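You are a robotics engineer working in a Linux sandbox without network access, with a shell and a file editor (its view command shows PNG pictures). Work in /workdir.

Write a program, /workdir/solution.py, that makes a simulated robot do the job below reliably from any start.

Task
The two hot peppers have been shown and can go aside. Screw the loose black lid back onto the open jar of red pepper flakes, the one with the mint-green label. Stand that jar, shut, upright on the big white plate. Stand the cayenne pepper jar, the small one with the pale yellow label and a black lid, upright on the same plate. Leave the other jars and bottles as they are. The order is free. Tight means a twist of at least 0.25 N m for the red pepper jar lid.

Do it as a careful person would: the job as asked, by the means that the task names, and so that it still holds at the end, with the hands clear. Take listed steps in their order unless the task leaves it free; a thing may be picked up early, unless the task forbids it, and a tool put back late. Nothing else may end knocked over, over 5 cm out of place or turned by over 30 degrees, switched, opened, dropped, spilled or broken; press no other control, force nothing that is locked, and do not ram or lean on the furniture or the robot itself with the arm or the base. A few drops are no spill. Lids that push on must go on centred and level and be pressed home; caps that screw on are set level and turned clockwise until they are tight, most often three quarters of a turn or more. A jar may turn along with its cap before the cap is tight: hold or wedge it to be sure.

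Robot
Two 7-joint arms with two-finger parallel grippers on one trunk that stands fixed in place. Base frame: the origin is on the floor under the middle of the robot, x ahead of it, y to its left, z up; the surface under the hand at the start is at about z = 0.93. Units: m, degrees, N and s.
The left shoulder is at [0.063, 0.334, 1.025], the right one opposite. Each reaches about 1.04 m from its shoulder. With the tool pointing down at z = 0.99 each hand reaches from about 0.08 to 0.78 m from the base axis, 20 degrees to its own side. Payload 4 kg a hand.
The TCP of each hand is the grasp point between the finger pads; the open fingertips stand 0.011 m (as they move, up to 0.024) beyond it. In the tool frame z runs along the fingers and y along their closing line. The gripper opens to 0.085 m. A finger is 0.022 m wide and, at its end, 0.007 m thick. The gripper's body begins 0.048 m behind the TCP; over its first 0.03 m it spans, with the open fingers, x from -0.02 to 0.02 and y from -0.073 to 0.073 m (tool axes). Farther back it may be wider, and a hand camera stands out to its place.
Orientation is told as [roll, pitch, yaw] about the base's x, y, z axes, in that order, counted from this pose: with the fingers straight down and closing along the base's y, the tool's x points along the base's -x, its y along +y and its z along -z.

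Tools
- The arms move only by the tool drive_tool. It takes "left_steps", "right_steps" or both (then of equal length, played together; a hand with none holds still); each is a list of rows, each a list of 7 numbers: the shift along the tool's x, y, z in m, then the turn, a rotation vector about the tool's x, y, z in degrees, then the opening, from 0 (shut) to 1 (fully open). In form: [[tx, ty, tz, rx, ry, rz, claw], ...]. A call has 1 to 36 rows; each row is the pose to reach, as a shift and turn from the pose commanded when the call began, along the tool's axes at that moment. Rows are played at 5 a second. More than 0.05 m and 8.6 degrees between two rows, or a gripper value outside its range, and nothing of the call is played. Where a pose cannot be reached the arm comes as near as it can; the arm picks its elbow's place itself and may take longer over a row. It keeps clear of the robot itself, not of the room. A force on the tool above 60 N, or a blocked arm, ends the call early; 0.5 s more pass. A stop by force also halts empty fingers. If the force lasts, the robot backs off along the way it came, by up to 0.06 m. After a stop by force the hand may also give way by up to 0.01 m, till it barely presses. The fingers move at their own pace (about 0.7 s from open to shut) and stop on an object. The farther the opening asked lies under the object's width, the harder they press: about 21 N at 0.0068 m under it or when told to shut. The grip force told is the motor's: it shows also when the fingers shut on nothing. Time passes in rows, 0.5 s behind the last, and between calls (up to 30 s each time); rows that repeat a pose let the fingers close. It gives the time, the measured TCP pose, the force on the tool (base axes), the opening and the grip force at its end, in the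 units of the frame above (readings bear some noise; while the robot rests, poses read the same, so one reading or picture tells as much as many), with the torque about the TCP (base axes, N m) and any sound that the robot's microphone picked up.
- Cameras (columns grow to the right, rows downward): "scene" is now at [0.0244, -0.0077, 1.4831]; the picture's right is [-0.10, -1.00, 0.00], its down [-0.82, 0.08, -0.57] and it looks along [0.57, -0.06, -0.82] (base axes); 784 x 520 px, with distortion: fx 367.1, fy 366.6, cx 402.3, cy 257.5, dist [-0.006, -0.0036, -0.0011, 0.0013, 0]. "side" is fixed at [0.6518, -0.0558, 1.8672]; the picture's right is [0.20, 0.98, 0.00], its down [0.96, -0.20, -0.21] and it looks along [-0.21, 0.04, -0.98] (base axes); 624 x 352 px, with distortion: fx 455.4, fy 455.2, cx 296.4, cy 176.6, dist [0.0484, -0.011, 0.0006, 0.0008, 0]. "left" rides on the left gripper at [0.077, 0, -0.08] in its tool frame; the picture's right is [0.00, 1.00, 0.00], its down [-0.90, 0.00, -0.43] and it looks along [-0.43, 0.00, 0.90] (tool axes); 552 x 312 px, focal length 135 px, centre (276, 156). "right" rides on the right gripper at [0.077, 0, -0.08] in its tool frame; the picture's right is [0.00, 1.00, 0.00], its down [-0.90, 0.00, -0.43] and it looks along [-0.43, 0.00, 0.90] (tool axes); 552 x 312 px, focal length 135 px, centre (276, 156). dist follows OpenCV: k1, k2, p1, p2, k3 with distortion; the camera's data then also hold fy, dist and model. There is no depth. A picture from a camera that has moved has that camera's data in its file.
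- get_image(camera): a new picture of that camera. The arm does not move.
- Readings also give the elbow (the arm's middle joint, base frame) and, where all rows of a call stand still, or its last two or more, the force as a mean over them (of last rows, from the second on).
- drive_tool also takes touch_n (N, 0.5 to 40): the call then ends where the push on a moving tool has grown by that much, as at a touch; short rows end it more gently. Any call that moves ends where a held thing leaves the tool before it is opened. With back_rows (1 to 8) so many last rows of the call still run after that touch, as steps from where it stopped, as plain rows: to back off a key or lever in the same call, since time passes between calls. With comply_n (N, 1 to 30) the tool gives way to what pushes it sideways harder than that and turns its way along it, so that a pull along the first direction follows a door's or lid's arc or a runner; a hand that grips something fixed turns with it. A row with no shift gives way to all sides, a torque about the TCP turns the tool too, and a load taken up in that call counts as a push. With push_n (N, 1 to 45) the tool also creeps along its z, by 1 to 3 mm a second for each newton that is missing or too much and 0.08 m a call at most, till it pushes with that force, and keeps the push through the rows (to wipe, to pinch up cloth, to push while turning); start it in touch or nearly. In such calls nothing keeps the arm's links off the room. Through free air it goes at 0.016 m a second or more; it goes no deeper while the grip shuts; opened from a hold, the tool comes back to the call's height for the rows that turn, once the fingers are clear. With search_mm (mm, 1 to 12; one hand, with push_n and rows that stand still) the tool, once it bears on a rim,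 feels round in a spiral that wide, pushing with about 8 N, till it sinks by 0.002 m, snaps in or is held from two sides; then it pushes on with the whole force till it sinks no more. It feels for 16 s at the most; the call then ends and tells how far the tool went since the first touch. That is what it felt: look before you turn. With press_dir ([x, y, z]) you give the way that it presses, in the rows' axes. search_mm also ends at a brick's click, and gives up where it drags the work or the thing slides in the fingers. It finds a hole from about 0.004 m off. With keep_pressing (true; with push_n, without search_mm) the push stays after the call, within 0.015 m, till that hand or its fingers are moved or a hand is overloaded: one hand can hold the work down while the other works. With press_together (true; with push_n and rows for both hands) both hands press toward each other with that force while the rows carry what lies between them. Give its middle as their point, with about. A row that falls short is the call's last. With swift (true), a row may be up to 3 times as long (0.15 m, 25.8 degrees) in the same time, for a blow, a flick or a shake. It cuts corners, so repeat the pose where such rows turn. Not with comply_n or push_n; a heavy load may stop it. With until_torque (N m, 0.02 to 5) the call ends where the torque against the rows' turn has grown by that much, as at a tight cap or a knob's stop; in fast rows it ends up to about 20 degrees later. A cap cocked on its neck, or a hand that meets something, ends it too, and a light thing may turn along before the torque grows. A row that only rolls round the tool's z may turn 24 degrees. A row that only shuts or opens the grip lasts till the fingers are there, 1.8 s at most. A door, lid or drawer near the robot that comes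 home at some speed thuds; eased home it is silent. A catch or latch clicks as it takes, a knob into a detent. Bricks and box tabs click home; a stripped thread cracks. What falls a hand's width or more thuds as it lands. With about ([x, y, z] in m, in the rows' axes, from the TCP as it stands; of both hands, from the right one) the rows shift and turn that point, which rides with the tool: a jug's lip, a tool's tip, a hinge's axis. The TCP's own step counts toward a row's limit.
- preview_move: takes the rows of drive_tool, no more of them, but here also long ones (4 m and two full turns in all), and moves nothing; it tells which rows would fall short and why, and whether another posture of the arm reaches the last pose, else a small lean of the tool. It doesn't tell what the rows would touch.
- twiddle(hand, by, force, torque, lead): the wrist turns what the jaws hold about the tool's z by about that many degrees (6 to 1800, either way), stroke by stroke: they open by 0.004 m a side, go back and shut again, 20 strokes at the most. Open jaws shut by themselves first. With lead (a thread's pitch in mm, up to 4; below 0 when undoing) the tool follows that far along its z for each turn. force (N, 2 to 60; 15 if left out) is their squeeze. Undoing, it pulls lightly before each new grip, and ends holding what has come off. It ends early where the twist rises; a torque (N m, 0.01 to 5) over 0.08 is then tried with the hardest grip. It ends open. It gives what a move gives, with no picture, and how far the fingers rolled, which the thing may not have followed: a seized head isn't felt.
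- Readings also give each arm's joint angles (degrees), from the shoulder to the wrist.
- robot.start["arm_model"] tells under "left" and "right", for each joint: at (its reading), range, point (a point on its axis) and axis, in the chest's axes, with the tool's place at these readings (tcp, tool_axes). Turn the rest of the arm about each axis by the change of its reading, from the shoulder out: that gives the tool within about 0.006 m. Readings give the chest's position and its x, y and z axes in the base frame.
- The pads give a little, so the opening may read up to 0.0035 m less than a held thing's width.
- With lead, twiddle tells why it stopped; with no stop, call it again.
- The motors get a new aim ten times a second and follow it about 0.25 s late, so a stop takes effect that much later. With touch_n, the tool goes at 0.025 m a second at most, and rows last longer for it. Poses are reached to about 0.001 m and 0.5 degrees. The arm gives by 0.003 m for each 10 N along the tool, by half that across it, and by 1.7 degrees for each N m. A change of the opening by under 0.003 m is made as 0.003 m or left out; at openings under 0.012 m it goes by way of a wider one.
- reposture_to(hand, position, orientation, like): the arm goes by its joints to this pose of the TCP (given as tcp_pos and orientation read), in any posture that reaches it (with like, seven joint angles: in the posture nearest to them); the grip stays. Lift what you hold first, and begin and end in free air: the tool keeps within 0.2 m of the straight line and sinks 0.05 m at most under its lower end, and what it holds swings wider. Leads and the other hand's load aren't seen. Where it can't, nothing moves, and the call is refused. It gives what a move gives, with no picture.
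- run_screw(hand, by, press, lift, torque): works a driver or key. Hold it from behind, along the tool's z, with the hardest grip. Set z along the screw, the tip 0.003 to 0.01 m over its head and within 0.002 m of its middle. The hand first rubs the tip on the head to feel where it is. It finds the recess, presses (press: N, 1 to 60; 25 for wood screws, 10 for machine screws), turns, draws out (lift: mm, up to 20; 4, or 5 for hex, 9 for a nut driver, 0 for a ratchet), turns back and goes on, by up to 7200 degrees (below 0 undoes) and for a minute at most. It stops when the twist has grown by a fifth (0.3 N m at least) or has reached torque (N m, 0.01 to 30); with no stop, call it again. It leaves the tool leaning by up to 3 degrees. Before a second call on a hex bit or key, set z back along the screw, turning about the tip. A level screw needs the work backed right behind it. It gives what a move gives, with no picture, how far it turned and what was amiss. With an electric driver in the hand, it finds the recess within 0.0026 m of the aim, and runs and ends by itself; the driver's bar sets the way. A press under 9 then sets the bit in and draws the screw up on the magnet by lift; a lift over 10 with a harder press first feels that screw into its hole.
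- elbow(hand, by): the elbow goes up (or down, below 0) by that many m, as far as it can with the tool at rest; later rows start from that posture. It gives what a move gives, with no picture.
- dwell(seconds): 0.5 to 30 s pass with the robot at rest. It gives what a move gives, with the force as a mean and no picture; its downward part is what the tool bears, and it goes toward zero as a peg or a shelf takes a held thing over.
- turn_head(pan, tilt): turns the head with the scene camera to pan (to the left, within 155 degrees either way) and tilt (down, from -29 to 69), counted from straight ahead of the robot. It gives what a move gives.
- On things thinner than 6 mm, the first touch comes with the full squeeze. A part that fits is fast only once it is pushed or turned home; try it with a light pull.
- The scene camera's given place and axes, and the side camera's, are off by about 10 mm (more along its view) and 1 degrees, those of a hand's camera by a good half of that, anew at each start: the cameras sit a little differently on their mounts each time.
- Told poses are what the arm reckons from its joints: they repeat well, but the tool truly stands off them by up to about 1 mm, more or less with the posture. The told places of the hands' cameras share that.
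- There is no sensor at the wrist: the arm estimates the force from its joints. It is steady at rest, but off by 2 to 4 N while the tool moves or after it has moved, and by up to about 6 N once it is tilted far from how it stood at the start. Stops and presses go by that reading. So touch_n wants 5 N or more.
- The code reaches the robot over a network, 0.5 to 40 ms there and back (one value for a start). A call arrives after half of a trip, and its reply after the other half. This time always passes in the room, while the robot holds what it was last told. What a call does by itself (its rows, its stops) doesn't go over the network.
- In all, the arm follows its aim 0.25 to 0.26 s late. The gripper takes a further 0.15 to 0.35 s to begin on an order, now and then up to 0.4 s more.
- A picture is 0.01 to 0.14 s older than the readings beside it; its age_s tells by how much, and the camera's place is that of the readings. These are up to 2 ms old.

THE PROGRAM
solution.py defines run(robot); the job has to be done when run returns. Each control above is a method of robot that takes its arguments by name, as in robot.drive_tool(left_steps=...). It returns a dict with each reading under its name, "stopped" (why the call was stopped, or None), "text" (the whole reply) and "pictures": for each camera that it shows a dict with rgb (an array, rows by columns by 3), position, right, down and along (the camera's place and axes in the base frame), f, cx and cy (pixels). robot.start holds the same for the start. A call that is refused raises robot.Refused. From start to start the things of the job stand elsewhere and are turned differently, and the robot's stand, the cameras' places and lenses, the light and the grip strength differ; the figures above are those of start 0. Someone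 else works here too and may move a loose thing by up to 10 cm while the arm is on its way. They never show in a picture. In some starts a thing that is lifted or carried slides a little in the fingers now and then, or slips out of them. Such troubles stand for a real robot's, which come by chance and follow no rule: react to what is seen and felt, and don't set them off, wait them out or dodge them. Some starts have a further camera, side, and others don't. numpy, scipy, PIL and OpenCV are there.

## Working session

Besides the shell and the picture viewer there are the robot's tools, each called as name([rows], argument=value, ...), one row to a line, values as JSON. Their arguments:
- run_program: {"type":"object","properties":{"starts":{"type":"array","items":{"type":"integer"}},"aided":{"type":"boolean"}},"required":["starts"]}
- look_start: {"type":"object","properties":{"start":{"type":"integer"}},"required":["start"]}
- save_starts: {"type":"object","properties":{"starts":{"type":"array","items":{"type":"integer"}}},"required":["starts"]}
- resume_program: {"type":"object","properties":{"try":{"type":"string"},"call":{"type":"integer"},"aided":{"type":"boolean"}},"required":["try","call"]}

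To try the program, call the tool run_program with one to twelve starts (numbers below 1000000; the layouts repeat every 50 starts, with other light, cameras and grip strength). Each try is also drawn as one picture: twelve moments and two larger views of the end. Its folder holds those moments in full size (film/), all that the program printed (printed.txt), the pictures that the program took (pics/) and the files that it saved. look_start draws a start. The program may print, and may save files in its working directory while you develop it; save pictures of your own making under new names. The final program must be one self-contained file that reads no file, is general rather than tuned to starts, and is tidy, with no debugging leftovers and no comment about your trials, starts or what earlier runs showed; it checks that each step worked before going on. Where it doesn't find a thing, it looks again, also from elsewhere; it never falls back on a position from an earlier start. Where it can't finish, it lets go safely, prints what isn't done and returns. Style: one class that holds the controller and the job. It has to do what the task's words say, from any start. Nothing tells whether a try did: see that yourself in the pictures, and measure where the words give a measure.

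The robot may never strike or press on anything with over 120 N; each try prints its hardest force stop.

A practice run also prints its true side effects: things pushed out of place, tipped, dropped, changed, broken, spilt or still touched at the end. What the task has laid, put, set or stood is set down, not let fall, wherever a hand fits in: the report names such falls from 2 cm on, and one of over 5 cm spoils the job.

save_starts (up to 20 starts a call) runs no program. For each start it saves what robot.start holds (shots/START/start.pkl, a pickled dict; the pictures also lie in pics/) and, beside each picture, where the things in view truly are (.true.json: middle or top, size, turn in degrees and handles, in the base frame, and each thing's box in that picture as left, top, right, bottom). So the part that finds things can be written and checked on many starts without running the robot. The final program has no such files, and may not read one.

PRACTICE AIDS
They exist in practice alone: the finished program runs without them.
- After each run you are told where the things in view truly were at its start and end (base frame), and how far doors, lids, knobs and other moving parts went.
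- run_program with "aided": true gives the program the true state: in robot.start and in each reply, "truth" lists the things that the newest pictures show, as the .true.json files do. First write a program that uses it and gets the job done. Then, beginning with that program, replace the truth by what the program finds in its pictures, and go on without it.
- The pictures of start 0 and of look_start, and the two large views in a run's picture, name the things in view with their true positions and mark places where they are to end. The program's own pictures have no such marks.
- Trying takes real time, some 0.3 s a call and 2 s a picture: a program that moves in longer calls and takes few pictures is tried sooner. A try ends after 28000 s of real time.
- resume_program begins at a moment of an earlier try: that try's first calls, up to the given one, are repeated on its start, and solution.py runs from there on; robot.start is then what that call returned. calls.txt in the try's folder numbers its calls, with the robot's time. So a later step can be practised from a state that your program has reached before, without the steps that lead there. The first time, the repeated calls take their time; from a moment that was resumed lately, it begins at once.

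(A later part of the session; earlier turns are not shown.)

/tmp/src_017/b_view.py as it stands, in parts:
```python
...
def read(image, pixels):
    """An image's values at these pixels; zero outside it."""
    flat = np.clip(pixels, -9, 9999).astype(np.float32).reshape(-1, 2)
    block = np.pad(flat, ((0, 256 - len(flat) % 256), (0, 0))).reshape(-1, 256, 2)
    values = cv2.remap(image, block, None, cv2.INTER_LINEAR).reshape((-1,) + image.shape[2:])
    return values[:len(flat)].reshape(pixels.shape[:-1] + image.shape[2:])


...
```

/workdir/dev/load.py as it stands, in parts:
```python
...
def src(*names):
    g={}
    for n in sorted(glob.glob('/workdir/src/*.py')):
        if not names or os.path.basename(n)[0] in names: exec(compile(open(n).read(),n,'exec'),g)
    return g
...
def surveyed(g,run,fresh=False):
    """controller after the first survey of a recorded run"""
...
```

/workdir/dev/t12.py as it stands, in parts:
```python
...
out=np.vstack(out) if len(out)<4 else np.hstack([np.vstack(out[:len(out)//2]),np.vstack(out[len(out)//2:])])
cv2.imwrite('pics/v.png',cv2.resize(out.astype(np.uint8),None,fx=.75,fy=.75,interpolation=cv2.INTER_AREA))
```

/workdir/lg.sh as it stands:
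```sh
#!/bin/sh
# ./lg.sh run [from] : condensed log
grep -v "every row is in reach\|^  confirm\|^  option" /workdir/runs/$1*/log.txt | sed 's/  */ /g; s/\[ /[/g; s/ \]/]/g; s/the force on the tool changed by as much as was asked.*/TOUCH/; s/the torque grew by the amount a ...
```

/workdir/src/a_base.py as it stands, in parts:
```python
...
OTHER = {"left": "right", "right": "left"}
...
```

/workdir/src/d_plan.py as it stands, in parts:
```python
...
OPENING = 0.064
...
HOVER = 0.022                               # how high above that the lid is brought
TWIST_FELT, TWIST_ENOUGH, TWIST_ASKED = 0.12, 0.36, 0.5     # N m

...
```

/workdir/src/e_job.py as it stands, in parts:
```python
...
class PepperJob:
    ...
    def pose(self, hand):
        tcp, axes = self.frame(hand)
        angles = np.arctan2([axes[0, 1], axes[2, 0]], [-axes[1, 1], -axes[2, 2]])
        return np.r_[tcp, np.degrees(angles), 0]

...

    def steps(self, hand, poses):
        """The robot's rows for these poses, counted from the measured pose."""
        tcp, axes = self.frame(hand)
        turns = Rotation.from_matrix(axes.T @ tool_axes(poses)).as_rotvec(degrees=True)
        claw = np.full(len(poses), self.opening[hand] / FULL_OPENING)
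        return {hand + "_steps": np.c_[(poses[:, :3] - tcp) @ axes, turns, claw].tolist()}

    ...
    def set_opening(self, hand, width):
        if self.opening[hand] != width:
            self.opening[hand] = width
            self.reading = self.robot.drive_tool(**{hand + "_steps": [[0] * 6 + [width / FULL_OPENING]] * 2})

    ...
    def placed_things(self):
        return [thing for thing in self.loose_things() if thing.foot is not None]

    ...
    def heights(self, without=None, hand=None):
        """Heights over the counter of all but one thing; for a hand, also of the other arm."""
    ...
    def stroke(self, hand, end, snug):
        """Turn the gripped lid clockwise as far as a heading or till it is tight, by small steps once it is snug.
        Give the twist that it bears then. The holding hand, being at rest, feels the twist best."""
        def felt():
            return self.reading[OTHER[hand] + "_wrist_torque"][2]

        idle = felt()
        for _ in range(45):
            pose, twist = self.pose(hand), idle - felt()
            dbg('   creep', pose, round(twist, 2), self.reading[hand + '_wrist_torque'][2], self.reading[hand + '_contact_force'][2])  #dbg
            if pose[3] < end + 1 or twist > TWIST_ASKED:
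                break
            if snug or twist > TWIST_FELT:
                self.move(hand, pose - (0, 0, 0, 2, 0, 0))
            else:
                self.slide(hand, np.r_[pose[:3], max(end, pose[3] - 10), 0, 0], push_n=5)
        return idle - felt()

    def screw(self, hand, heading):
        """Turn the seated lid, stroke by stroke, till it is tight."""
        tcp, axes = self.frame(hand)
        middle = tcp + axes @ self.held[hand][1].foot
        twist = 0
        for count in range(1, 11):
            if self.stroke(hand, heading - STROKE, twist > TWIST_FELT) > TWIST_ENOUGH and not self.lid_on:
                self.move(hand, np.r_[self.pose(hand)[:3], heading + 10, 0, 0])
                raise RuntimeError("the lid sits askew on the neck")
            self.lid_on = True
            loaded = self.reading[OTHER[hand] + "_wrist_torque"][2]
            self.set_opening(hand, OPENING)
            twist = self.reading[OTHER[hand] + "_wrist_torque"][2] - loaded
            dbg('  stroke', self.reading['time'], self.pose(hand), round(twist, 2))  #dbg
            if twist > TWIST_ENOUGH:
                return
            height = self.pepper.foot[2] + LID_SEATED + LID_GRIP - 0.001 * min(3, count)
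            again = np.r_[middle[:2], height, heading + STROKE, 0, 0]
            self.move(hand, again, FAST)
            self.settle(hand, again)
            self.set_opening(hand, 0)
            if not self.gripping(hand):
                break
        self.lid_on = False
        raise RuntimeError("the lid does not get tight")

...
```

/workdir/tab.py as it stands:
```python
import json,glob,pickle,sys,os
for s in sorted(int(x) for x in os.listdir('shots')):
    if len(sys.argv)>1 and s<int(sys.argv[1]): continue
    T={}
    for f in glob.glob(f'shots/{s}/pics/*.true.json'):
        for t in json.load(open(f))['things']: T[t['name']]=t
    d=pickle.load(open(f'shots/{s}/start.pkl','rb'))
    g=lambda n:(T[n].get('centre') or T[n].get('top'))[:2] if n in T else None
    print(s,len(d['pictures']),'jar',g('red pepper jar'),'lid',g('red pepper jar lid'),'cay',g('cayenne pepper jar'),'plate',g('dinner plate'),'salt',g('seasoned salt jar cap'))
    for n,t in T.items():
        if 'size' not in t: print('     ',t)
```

```bash
cd /workdir; for r in 018_start104 018_start113; do echo == $r; grep "creep\|stroke\|search\|touch" runs/$r*/log.txt | sed 's/  */ /g; s/\[ /[/; s/ \]/]/' | awk '{ if ($1=="creep") printf "%.0f(%.4f):%s/%s/%s  ", $5, $4, $(NF-2), $(NF-1), $NF; else print "\n" $0}' | grep -v '^$' | cut -c1-900; tail -1 runs/$r*/log.txt; done; ./lg.sh 018_start209 1 200 | grep -v "rehearse\|creep\|hold\|capping at" | head -70
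```

```text
== 018_start104
 touch [0.5277 -0.0484 1.0564 -29.799 0.3 0.] [0.3, 0.0, 1.2]
 ! call 159 173.9 ['the left tool went since the first touch: [0.0028, 0.0006, -0.0001]']
 search [0.5305 -0.047 1.047 -29.2937 -0.6 0.]
-29(1.0470):0.0/0.02/7.8  -39(1.0472):-0.06/-0.02/5.6  -49(1.0471):-0.04/-0.05/4.1  -59(1.0469):-0.13/-0.03/4.9  -69(1.0467):-0.11/-0.07/5.6  
 stroke 179.9 [0.5289 -0.0488 1.0465 -69.1 0. 0.] 0.11
10(1.0461):0.0/0.04/0.2  0(1.0460):-0.04/0.0/4.9  -10(1.0458):0.1/-0.03/5.5  -20(1.0458):0.04/-0.15/5.1  -30(1.0457):0.05/-0.04/3.9  -40(1.0455):0.07/0.01/5.1  -50(1.0454):-0.02/-0.06/4.0  -60(1.0453):-0.05/-0.06/3.7  -70(1.0452):-0.06/-0.05/6.1  
 stroke 195.6 [0.5287 -0.0494 1.0453 -70.0997 0.1 0.] 0.09
10(1.0460):0.0/0.01/2.3  0(1.0459):0.05/0.01/5.4  -10(1.0458):0.08/0.0/2.4  -20(1.0455):0.01/-0.02/4.9  -30(1.0454):0.05/-0.09/6.4  -40(1.0453):0.07/-0.03/4.9  -50(1.0452):0.01/-0.11/4.6  -60(1.0451):0.02/-0.08/5.2  -70(1.0451):0.0/0.01/5.0  
 stroke 210.6 [0.5284 -0.049 1.0449 -70.1007 -0.2 0.] 0.07
10(1.0442):0.0/0.0/1.8  -0(1.0441):0.15/-0.01/5.0  -2(1.0441):0.14/0.05/3.8  -4(1.0440):0.08/0.08/4.2  -14(1.0442):0.04/-0.07/4.8  -24(1.0441):0.11/0.06/3.5  -34(1.0437):0.14/0.07/4.9  -36(1.0437):0.21/0.13/4.3  -37(1.0437):0.23/0.12/4.4  -40(1.0437):0.26/0.17/4.8  -42(1.0437):0.34/0.15/5.6  -44(1.0436):0.35/0.19/5.8  -45(1.0436):0.3/0.22/4.8  -47(1.0437):0.43/0.3/5.7  -49(1.0437):0.36/0.36/5.3  -51(1.0436):0.39/0.41/5.3  -53(1.0436):0.44/0.43/5.2  -55(1.0436):0.56/0.46/5.0  
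 stroke 232.1 [0.5289 -0.0492 1.0435 -54.9997 0.2 0.] 0.58
cpu 57 calls 307
== 018_start113
 touch [0.5537 0.0047 1.0476 75.0016 0.3 0.] [-1.8, 2.5, 2.7]
75(1.0476):0.0/0.08/2.7  65(1.0474):0.05/-0.03/4.5  56(1.0473):0.05/0.07/3.7  45(1.0471):0.05/0.05/5.5  35(1.0468):0.23/0.02/3.8  
 stroke 169.3 [0.554 0.0045 1.0468 35.3998 -0.1 0.] 0.08
115(1.0459):0.0/0.1/-1.0  105(1.0458):0.05/0.09/4.8  95(1.0456):0.07/0.01/6.0  85(1.0456):0.02/-0.02/4.6  75(1.0455):0.04/0.25/5.5  65(1.0454):0.04/-0.1/4.5  55(1.0453):0.03/0.04/4.8  45(1.0452):0.01/-0.05/5.1  35(1.0451):-0.02/0.13/6.3  
 stroke 183.8 [0.5536 0.0042 1.0452 34.9 0. 0.] 0.01
115(1.0461):0.0/-0.06/-0.2  105(1.0460):0.02/-0.03/6.0  95(1.0458):0.07/0.12/5.7  86(1.0457):0.09/0.13/5.3  75(1.0455):0.07/0.05/5.9  65(1.0454):0.1/0.02/5.1  55(1.0453):0.04/0.13/4.8  45(1.0452):-0.02/-0.04/4.7  36(1.0451):-0.1/0.04/4.6  
 stroke 199.5 [0.5527 0.0039 1.0451 35.5 -0. 0.] 0.04
115(1.0442):0.0/-0.04/-0.9  105(1.0441):-0.05/-0.06/6.2  95(1.0440):-0.08/0.1/6.6  85(1.0439):0.15/0.05/3.8  83(1.0438):0.12/0.03/4.7  73(1.0437):0.0/0.04/4.9  63(1.0437):0.07/0.25/5.4  53(1.0435):0.23/0.25/4.3  51(1.0435):0.31/0.37/5.1  50(1.0435):0.32/0.44/6.3  48(1.0434):0.32/0.41/4.4  46(1.0434):0.3/0.43/5.0  44(1.0434):0.36/0.45/4.7  42(1.0434):0.7/0.76/5.5  
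 stroke 218.1 [0.5535 0.0038 1.0434 42.1007 0.4 0.] 0.54
cpu 63 calls 285
 TRUE 5 RP ([0.322, 0.037, 0.982], 0) 110.0
 TRUE 5 dinner plate ([0.862, 0.11, 0.942], 0) -7.0
 TRUE 5 CAY ([0.538, 0.076, 0.982], 0) 148.0
 TRUE 14 CAY lid ([0.538, 0.076, 1.029], 0) 148.0
 TRUE 23 RP lid ([0.7, -0.08, 0.938], 0) 90.0
 locate plate [0.8623 0.1143 0.93] [0. 0. 1.] 0.51
 locate RP [0.3227 0.0347 0.93] [0. 0. 1.] 0.46
 locate cayenne jar [0.5371 0.0748 0.93] [0. 0. 1.] 0.46
 locate lid [0.6982 -0.0791 0.93] [0. 0. 1.] 0.79
survey 43.6 {'left': [-1.2, 3.2, -0.9, -0.1, -0.1, -0.3], 'right': [-1.0, 0.5, 4.8, -0.4, 0.2, -0.1], 'scene': [4.1, 1.6, 21.6, -0.1, 0.1, -0.4]}
capping 43.6 inf None None
shift 43.6 RP None
serve 43.6 cayenne jar
capping 43.6 inf None None
shift 43.6 RP None
 locate plate [0.8618 0.1138 0.93] [0. 0. 1.] 0.5
 locate RP [0.3232 0.0364 0.93] [0. 0. 1.] 0.48
 locate cayenne jar [0.5368 0.0743 0.93] [0. 0. 1.] 0.48
 locate lid [0.6984 -0.0791 0.93] [0. 0. 1.] 0.8
survey 121.3 {'left': [-1.2, 3.2, -0.9, -0.1, -0.1, -0.3], 'right': [-1.0, 0.5, 4.8, -0.4, 0.2, -0.1], 'scene': [4.1, 1.6, 21.6, -0.1, 0.1, -0.4]}
capping 121.3 inf None None
shift 121.3 RP [[0.63, 0.1, 1.67]]
serve 121.3 cayenne jar
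capping 121.3 inf None None
shift 121.3 RP [[0.63, 0.1, 1.67]]
take 121.3 left RP [0.3232 0.0364 1. -90. 45. 0.]
 locate cayenne jar [0.5325 0.0762 0.93] [0. 0. 1.] 0.26
 locate RP [0.3238 0.0359 0.93] [0. 0. 1.] 0.24
TROUBLE 154.0 the RP is not where it was
 locate cayenne jar [0.5282 0.2617 0.954] [0.6293 -0.7771 0.] 0.24
 locate plate [0.8609 0.1138 0.93] [0. 0. 1.] 0.51
 locate RP [0.3227 0.0359 0.93] [0. 0. 1.] 0.48
 locate cayenne jar [0.5366 0.0736 0.93] [0. 0. 1.] 0.49
 locate lid [0.6982 -0.0791 0.93] [0. 0. 1.] 0.8
survey 204.2 {'left': [-1.2, 3.2, -0.9, -0.1, -0.1, -0.3], 'right': [-1.0, 0.5, 4.8, -0.4, 0.2, -0.1], 'scene': [4.1, 1.6, 21.6, -0.1, 0.1, -0.4]}
capping 204.2 inf None None
shift 204.2 RP [[0.63, 0.1, 1.57]]
serve 204.2 cayenne jar
capping 204.2 inf None None
shift 204.2 RP [[0.63, 0.1, 1.57]]
take 204.2 left RP [0.3227 0.0359 1. -90. 45. 0.]
 locate cayenne jar [0.5325 0.0762 0.93] [0. 0. 1.] 0.27
 locate RP [0.3238 0.0358 0.93] [0. 0. 1.] 0.3
 TRUE 194 RP ([0.323, 0.037, 0.982], 0) 111.0
 gripped [0.3234 0.0362 1.0004 -89.9172 45.0007 0.] 0.0476 29.7 seen [0.3231 0.0359 0.93] in hand [0.3184 0.0306 0.93] 0.0 [26.2 6.8 11.6 128.6 -63. 51.7 119.6]
carry 232.8 [0.3234 0.0362 1.0004 -89.9172 45.0007 0. 0.4154 0.1295 1.1474 -89.9172 45.0007 0. 0.6275 0.1028 1.0004 -89.9172 45.0007 0.] rise 0.149
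 TRUE 197 RP ([0.355, 0.07, 1.002], 1) 111.0
 locate cayenne jar [0.5935 -0.0195 0.954] [0.809 -0.5878 0.] 0.27
 TRUE 200 RP ([0.366, 0.081, 1.079], 1) 111.0
 locate plate [0.8702 0.1006 0.93] [0. 0. 1.] 0.5
 locate cayenne jar [0.5962 -0.0645 0.93] [0. 0. 1.] 0.19
 TRUE 203 RP ([0.396, 0.11, 1.113], 1) 111.0
 locate cayenne jar [0.4603 -0.0116 0.954] [0.7431 -0.6691 0.] 0.33
 TRUE 206 RP ([0.44, 0.127, 1.131], 1) 111.0
 locate plate [0.8642 0.1009 0.93] [0. 0. 1.] 0.45
 locate cayenne jar [0.4327 -0.0678 0.954] [0.6691 0.7431 0.] 0.27
 TRUE 209 RP ([0.517, 0.117, 1.128], 1) 111.0
 TRUE 210 RP ([0.517, 0.117, 1.127], 1) 111.0
 locate plate [0.8653 0.1012 0.93] [0. 0. 1.] 0.59
 locate cayenne jar [0.5845 0.2261 0.954] [-0.9659 -0.2588 0.] 0.25
 TRUE 212 RP ([0.575, 0.11, 1.1], 1) 111.0
 TRUE 213 RP ([0.575, 0.11, 1.101], 1) 111.0
 locate plate [0.8662 0.1018 0.93] [0. 0. 1.] 0.69
 locate cayenne jar [0.5848 0.2298 0.954] [-0.9336 -0.3584 0.] 0.26
 TRUE 215 RP ([0.594, 0.107, 1.045], 1) 110.0
 locate plate [0.8623 0.1018 0.93] [0. 0. 1.] 0.63
 locate cayenne jar [0.529 0.2606 0.954] [0.6293 -0.7771 0.] 0.29
 TRUE 218 RP ([0.627, 0.104, 0.989], 1) 111.0
 locate plate [0.8671 0.0986 0.93] [0. 0. 1.] 0.53
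 ! call 221 256.5 ["stopped in row 8 (left hand): TOUCH
```

```bash
cd /workdir
cat > dev/hm.py <<'E'
import sys;sys.path.insert(0,'dev')
from load import *
def draw(g,J,marks=(),k=3):
    H=J.heights();im=cv2.applyColorMap(np.uint8(np.clip(H/.29,0,1)*255),cv2.COLORMAP_TURBO);im[(H==0)]=(235,235,235);im[(~J.counter)&(H==0)]=(120,120,120)
    im=cv2.resize(im[::-1,::-1],None,fx=k,fy=k,interpolation=cv2.INTER_NEAREST)
    P=lambda p:(int((0.75-p[1])/.005*k),int((1.15-p[0])/.005*k))
    for x in np.arange(.2,1.15,.1):cv2.line(im,P((x,.75)),P((x,-.75)),(180,180,180));cv2.putText(im,'%.1f'%x,P((x,.74)),0,.4,(0,0,0))
    for y in np.arange(-.7,.71,.1):cv2.line(im,P((.15,y)),P((1.15,y)),(180,180,180));cv2.putText(im,'%.1f'%y,P((1.12,y)),0,.4,(0,0,0))
    for t in J.placed_things():cv2.circle(im,P(t.foot),int(t.radius/.005*k),(255,0,255),2);cv2.putText(im,t.name[:3],P(t.foot),0,.5,(0,0,0),2)
    for p,txt in marks:cv2.circle(im,P(p),3,(0,0,255),-1);cv2.putText(im,txt,P(p),0,.35,(0,0,0))
    return im
if __name__=='__main__':
    g=src();g['dbg']=lambda *a:None
    cv2.imwrite('pics/v.png',np.hstack([draw(g,surveyed(g,r)[0]) for r in sys.argv[1:]]))
E
python3 dev/hm.py 018_start209 018_start218; python3 tab.py | head -60
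```

```text
0 4 jar [0.693, -0.058] lid [0.6, 0.08] cay [0.571, 0.178] plate [0.433, -0.205] salt [0.707, -0.215]
1 4 jar [0.782, 0.371] lid [0.6, 0.18] cay [0.656, 0.09] plate [0.456, -0.2] salt [0.707, -0.115]
2 4 jar [0.667, 0.052] lid [0.55, 0.13] cay [0.629, -0.072] plate [0.406, -0.098] salt [0.657, -0.165]
3 4 jar [0.692, 0.066] lid [0.55, 0.18] cay [0.671, 0.359] plate [0.462, -0.277] salt [0.657, -0.115]
4 4 jar [0.666, -0.019] lid [0.55, 0.13] cay [0.61, 0.26] plate [0.417, -0.254] salt [0.657, -0.165]
5 4 jar [0.635, 0.245] lid [0.55, 0.13] cay [0.686, 0.006] plate [0.345, -0.332] salt [0.657, -0.165]
6 4 jar [0.69, 0.074] lid [0.55, 0.13] cay [0.594, 0.223] plate [0.369, -0.146] salt [0.657, -0.165]
7 4 jar [0.638, 0.06] lid [0.55, 0.13] cay [0.568, 0.231] plate [0.385, -0.371] salt [0.657, -0.165]
8 4 jar [0.642, 0.069] lid [0.55, 0.13] cay [0.773, 0.336] plate [0.416, -0.203] salt [0.657, -0.165]
9 4 jar [0.322, 0.037] lid None cay [0.538, 0.076] plate [0.862, 0.11] salt None
      {'name': 'grinder head', 'centre': [0.392, 0.216, 1.022], 'handles': [[0.392, 0.216, 1.014]], 'moves': 'turns', 'axis': [0.0, 0.0, 1.0], 'pivot': [0.392, 0.216, 1.005], 'now': -0.0, 'shut_open': [0.0, 360.0], 'box': [288, 104, 308, 121]}
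10 4 jar [0.683, 0.172] lid [0.55, 0.18] cay [0.746, 0.338] plate [0.42, -0.044] salt [0.657, -0.115]
11 4 jar [0.709, 0.1] lid [0.55, 0.18] cay [0.7, 0.349] plate [0.369, -0.217] salt [0.657, -0.115]
12 4 jar [0.759, 0.353] lid [0.55, 0.18] cay [0.653, 0.1] plate [0.391, -0.191] salt [0.657, -0.115]
13 4 jar [0.654, -0.005] lid [0.55, 0.13] cay [0.585, 0.293] plate [0.348, 0.064] salt None
14 4 jar [0.862, 0.251] lid [0.6, 0.08] cay [0.726, 0.326] plate [0.437, -0.196] salt [0.707, -0.215]
15 4 jar [0.671, 0.257] lid [0.6, 0.13] cay [0.657, 0.035] plate [0.49, -0.371] salt [0.707, -0.165]
16 4 jar [0.643, -0.047] lid [0.55, 0.08] cay [0.604, 0.165] plate [0.399, -0.212] salt [0.657, -0.215]
17 4 jar [0.735, 0.357] lid [0.6, 0.18] cay [0.585, 0.298] plate [0.476, -0.174] salt [0.707, -0.115]
18 4 jar [0.953, 0.029] lid [0.6, 0.18] cay [0.752, 0.178] plate [0.452, -0.196] salt [0.707, -0.115]
19 4 jar [0.698, 0.121] lid [0.55, 0.13] cay [0.795, 0.315] plate [0.436, -0.338] salt [0.657, -0.165]
20 4 jar [0.645, 0.081] lid [0.6, 0.18] cay [0.794, 0.407] plate [0.466, -0.203] salt [0.707, -0.115]
21 4 jar [0.724, 0.233] lid [0.55, 0.08] cay [0.624, 0.224] plate [0.4, -0.394] salt [0.657, -0.215]
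22 4 jar [0.655, -0.089] lid [0.6, 0.13] cay [0.795, 0.373] plate [0.411, -0.225] salt [0.707, -0.165]
23 4 jar [0.565, 0.199] lid [0.55, 0.13] cay [0.763, 0.353] plate [0.421, -0.271] salt [0.657, -0.165]
24 4 jar [0.676, 0.041] lid [0.6, 0.18] cay [0.69, 0.21] plate [0.45, -0.272] salt [0.707, -0.115]
25 4 jar [0.616, 0.167] lid [0.55, 0.08] cay [0.548, -0.042] plate [0.411, -0.309] salt [0.657, -0.215]
26 4 jar [0.608, -0.115] lid [0.55, 0.08] cay [0.537, 0.236] plate [0.386, -0.239] salt [0.657, -0.215]
27 4 jar [0.705, 0.36] lid [0.55, 0.18] cay [0.658, -0.011] plate [0.43, -0.01] salt [0.657, -0.115]
28 4 jar [0.616, -0.009] lid [0.55, 0.13] cay [0.728, 0.351] plate [0.4, -0.356] salt [0.657, -0.165]
29 4 jar [0.616, 0.168] lid [0.55, 0.08] cay [0.643, -0.032] plate [0.472, -0.288] salt [0.657, -0.215]
30 4 jar [0.703, 0.131] lid [0.6, 0.08] cay [0.684, 0.277] plate [0.478, -0.149] salt [0.707, -0.215]
31 4 jar [0.627, -0.028] lid [0.55, 0.13] cay [0.566, 0.28] plate [0.39, -0.374] salt [0.657, -0.165]
32 4 jar [0.657, 0.058] lid [0.55, 0.13] cay [0.654, -0.051] plate [0.384, -0.343] salt [0.657, -0.165]
33 4 jar [0.696, 0.04] lid [0.65, 0.13] cay [0.77, 0.0] plate [0.471, -0.119] salt [0.757, -0.165]
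34 4 jar [0.671, 0.003] lid [0.55, 0.08] cay [0.637, 0.144] plate [0.436, -0.363] salt [0.657, -0.215]
35 4 jar [0.612, 0.109] lid [0.6, 0.18] cay [0.692, 0.023] plate [0.471, -0.133] salt [0.707, -0.115]
36 4 jar [0.677, -0.107] lid [0.6, 0.08] cay [0.747, -0.028] plate [0.418, -0.146] salt [0.707, -0.215]
37 4 jar [0.63, -0.017] lid [0.6, 0.08] cay [0.689, 0.246] plate [0.487, -0.36] salt [0.707, -0.215]
38 4 jar [0.673, 0.056] lid [0.55, 0.13] cay [0.788, 0.353] plate [0.395, -0.204] salt [0.657, -0.165]
39 4 jar [0.905, 0.3] lid [0.6, 0.13] cay [0.751, 0.31] plate [0.411, -0.114] salt [0.707, -0.165]
40 4 jar [0.66, -0.072] lid [0.55, 0.13] cay [0.724, 0.343] plate [0.386, -0.131] salt [0.657, -0.165]
41 4 jar [0.64, 0.068] lid [0.55, 0.08] cay [0.548, 0.165] plate [0.364, -0.336] salt [0.657, -0.215]
42 4 jar [0.618, 0.276] lid [0.55, 0.13] cay [0.674, -0.032] plate [0.387, -0.275] salt [0.657, -0.165]
43 4 jar [0.677, 0.237] lid [0.6, 0.13] cay [0.861, 0.326] plate [0.458, -0.194] salt [0.707, -0.165]
44 4 jar [0.294, 0.038] lid None cay [0.603, -0.182] plate [0.787, 0.114] salt None
      {'name': 'grinder head', 'centre': [0.392, 0.216, 1.022], 'handles': [[0.392, 0.216, 1.014]], 'moves': 'turns', 'axis': [0.0, 0.0, 1.0], 'pivot': [0.392, 0.216, 1.005], 'now': -0.0, 'shut_open': [0.0, 360.0], 'box': [324, 144, 349, 165]}
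45 4 jar [0.844, 0.302] lid [0.6, 0.13] cay [0.598, 0.231] plate [0.415, -0.321] salt [0.707, -0.165]
46 4 jar [0.676, 0.032] lid [0.55, 0.13] cay [0.64, 0.15] plate [0.405, -0.128] salt [0.657, -0.165]
47 4 jar [0.928, 0.0] lid [0.55, 0.13] cay [0.571, 0.253] plate [0.374, -0.278] salt [0.657, -0.165]
48 4 jar [0.616, 0.209] lid [0.55, 0.08] cay [0.604, 0.291] plate [0.374, -0.166] salt [0.657, -0.215]
49 4 jar [0.747, 0.284] lid [0.55, 0.08] cay [0.616, 0.224] plate [0.387, -0.332] salt [0.657, -0.215]
50 4 jar [0.693, -0.058] lid [0.6, 0.08] cay [0.571, 0.178] plate [0.433, -0.205] salt [0.707, -0.215]
51 4 jar [0.782, 0.371] lid [0.6, 0.18] cay [0.656, 0.09] plate [0.456, -0.2] salt [0.707, -0.115]
59 4 jar [0.322, 0.037] lid None cay [0.538, 0.076] plate [0.862, 0.11] salt None
      {'name': 'grinder head', 'centre': [0.392, 0.216, 1.022], 'handles': [[0.392, 0.216, 1.014]], 'moves': 'turns', 'axis': [0.0, 0.0, 1.0], 'pivot': [0.392, 0.216, 1.005], 'now': -0.0, 'shut_open': [0.0, 360.0], 'box': [297, 145, 317, 159]}
68 4 jar [0.953, 0.029] lid [0.6, 0.18] cay [0.752, 0.178] plate [0.452, -0.196] salt [0.707, -0.115]
109 4 jar [0.322, 0.037] lid None cay [0.538, 0.076] plate [0.862, 0.11] salt None
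      {'name': 'grinder head', 'centre': [0.392, 0.216, 1.022], 'handles': [[0.392, 0.216, 1.014]], 'moves': 'turns', 'axis': [0.0, 0.0, 1.0], 'pivot': [0.392, 0.216, 1.005], 'now': -0.0, 'shut_open': [0.0, 360.0], 'box': [261, 118, 282, 126]}
118 4 jar [0.953, 0.029] lid [0.6, 0.18] cay [0.752, 0.178] plate [0.452, -0.196] salt [0.707, -0.115]
```

View /workdir/pics/v.png

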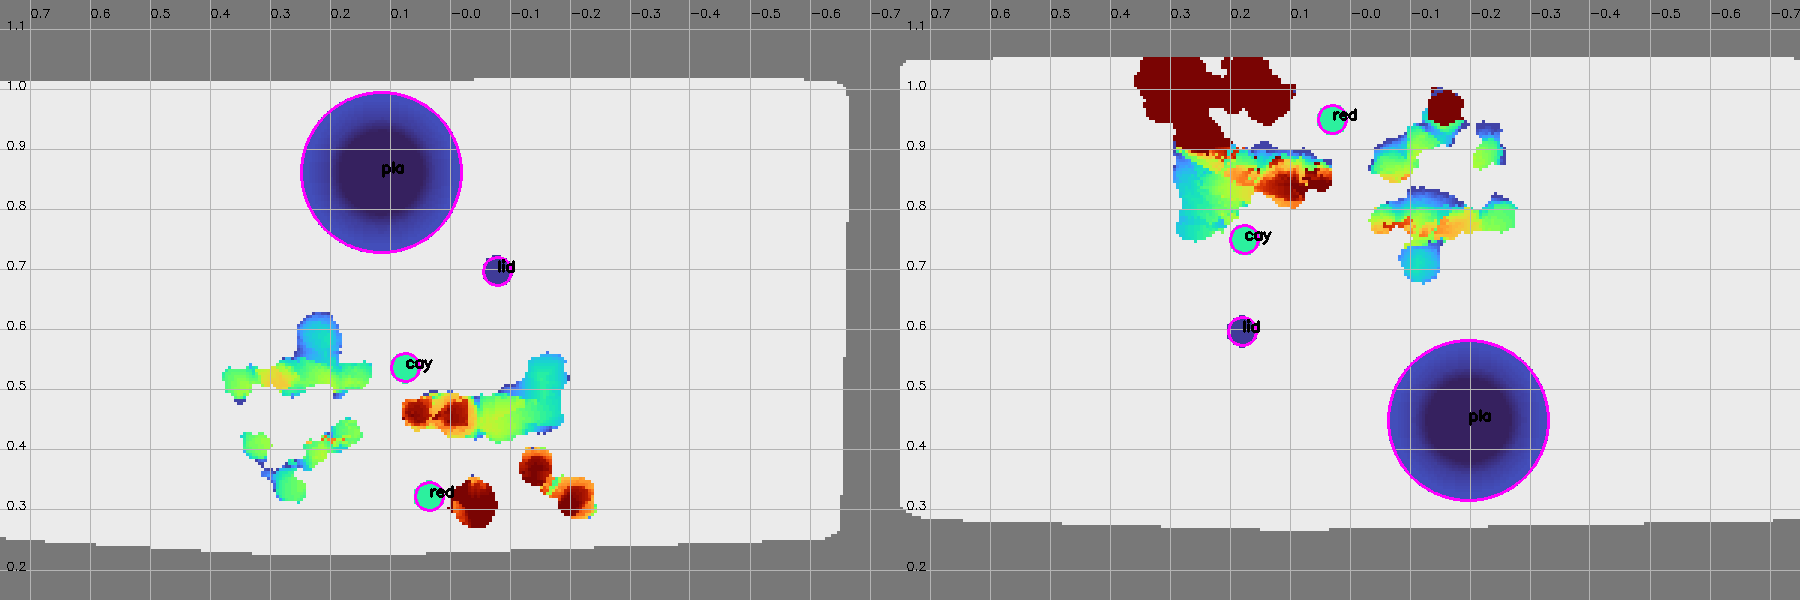

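```bash
cd /workdir && python3 - <<'E'
import sys;sys.path.insert(0,'dev')
open('dev/ed.py','w').write('''A,B,C,D,E='src/a_base.py','src/b_view.py','src/c_find.py','src/d_plan.py','src/e_job.py'
def sub(path, old, new):
    s=open(path).read()
    assert s.count(old)==1,(s.count(old),old[:80])
    open(path,'w').write(s.replace(old,new))
def span(path,a,b,new):
    """replace from the start of a up to (not including) b"""
    s=open(path).read()
    assert s.count(a)==1,(s.count(a),a)
    i=s.index(a);j=s.index(b,i+1)
    open(path,'w').write(s[:i]+new+s[j:])
''')
from ed import *
sub(D,"0.12, 0.36, 0.5 ","0.12, 0.38, 0.55")
sub(E,'''            loaded = self.reading[OTHER[hand] + "_wrist_torque"][2]
            self.set_opening(hand, OPENING)
            twist = self.reading[OTHER[hand] + "_wrist_torque"][2] - loaded
''','''            loaded = self.torque(hand) - self.torque(OTHER[hand])
            self.set_opening(hand, OPENING)
            twist = (loaded - self.torque(hand) + self.torque(OTHER[hand])) / 2
''')
sub(E,'''        def felt():
            return self.reading[OTHER[hand] + "_wrist_torque"][2]

        idle = felt()
''','''        holder = OTHER[hand]
        idle = self.torque(holder)
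''')
sub(E,"pose, twist = self.pose(hand), idle - felt()","pose, twist = self.pose(hand), idle - self.torque(holder)")
sub(E,"return idle - felt()","return idle - self.torque(holder)")
sub(E,'''    def steps(self, hand, poses):''','''    def torque(self, hand):
        """The torque about the vertical that a hand feels."""
        return self.reading[hand + "_wrist_torque"][2]

    def steps(self, hand, poses):''')
E
./build.sh dev
```

```text
1677 solution.py
```

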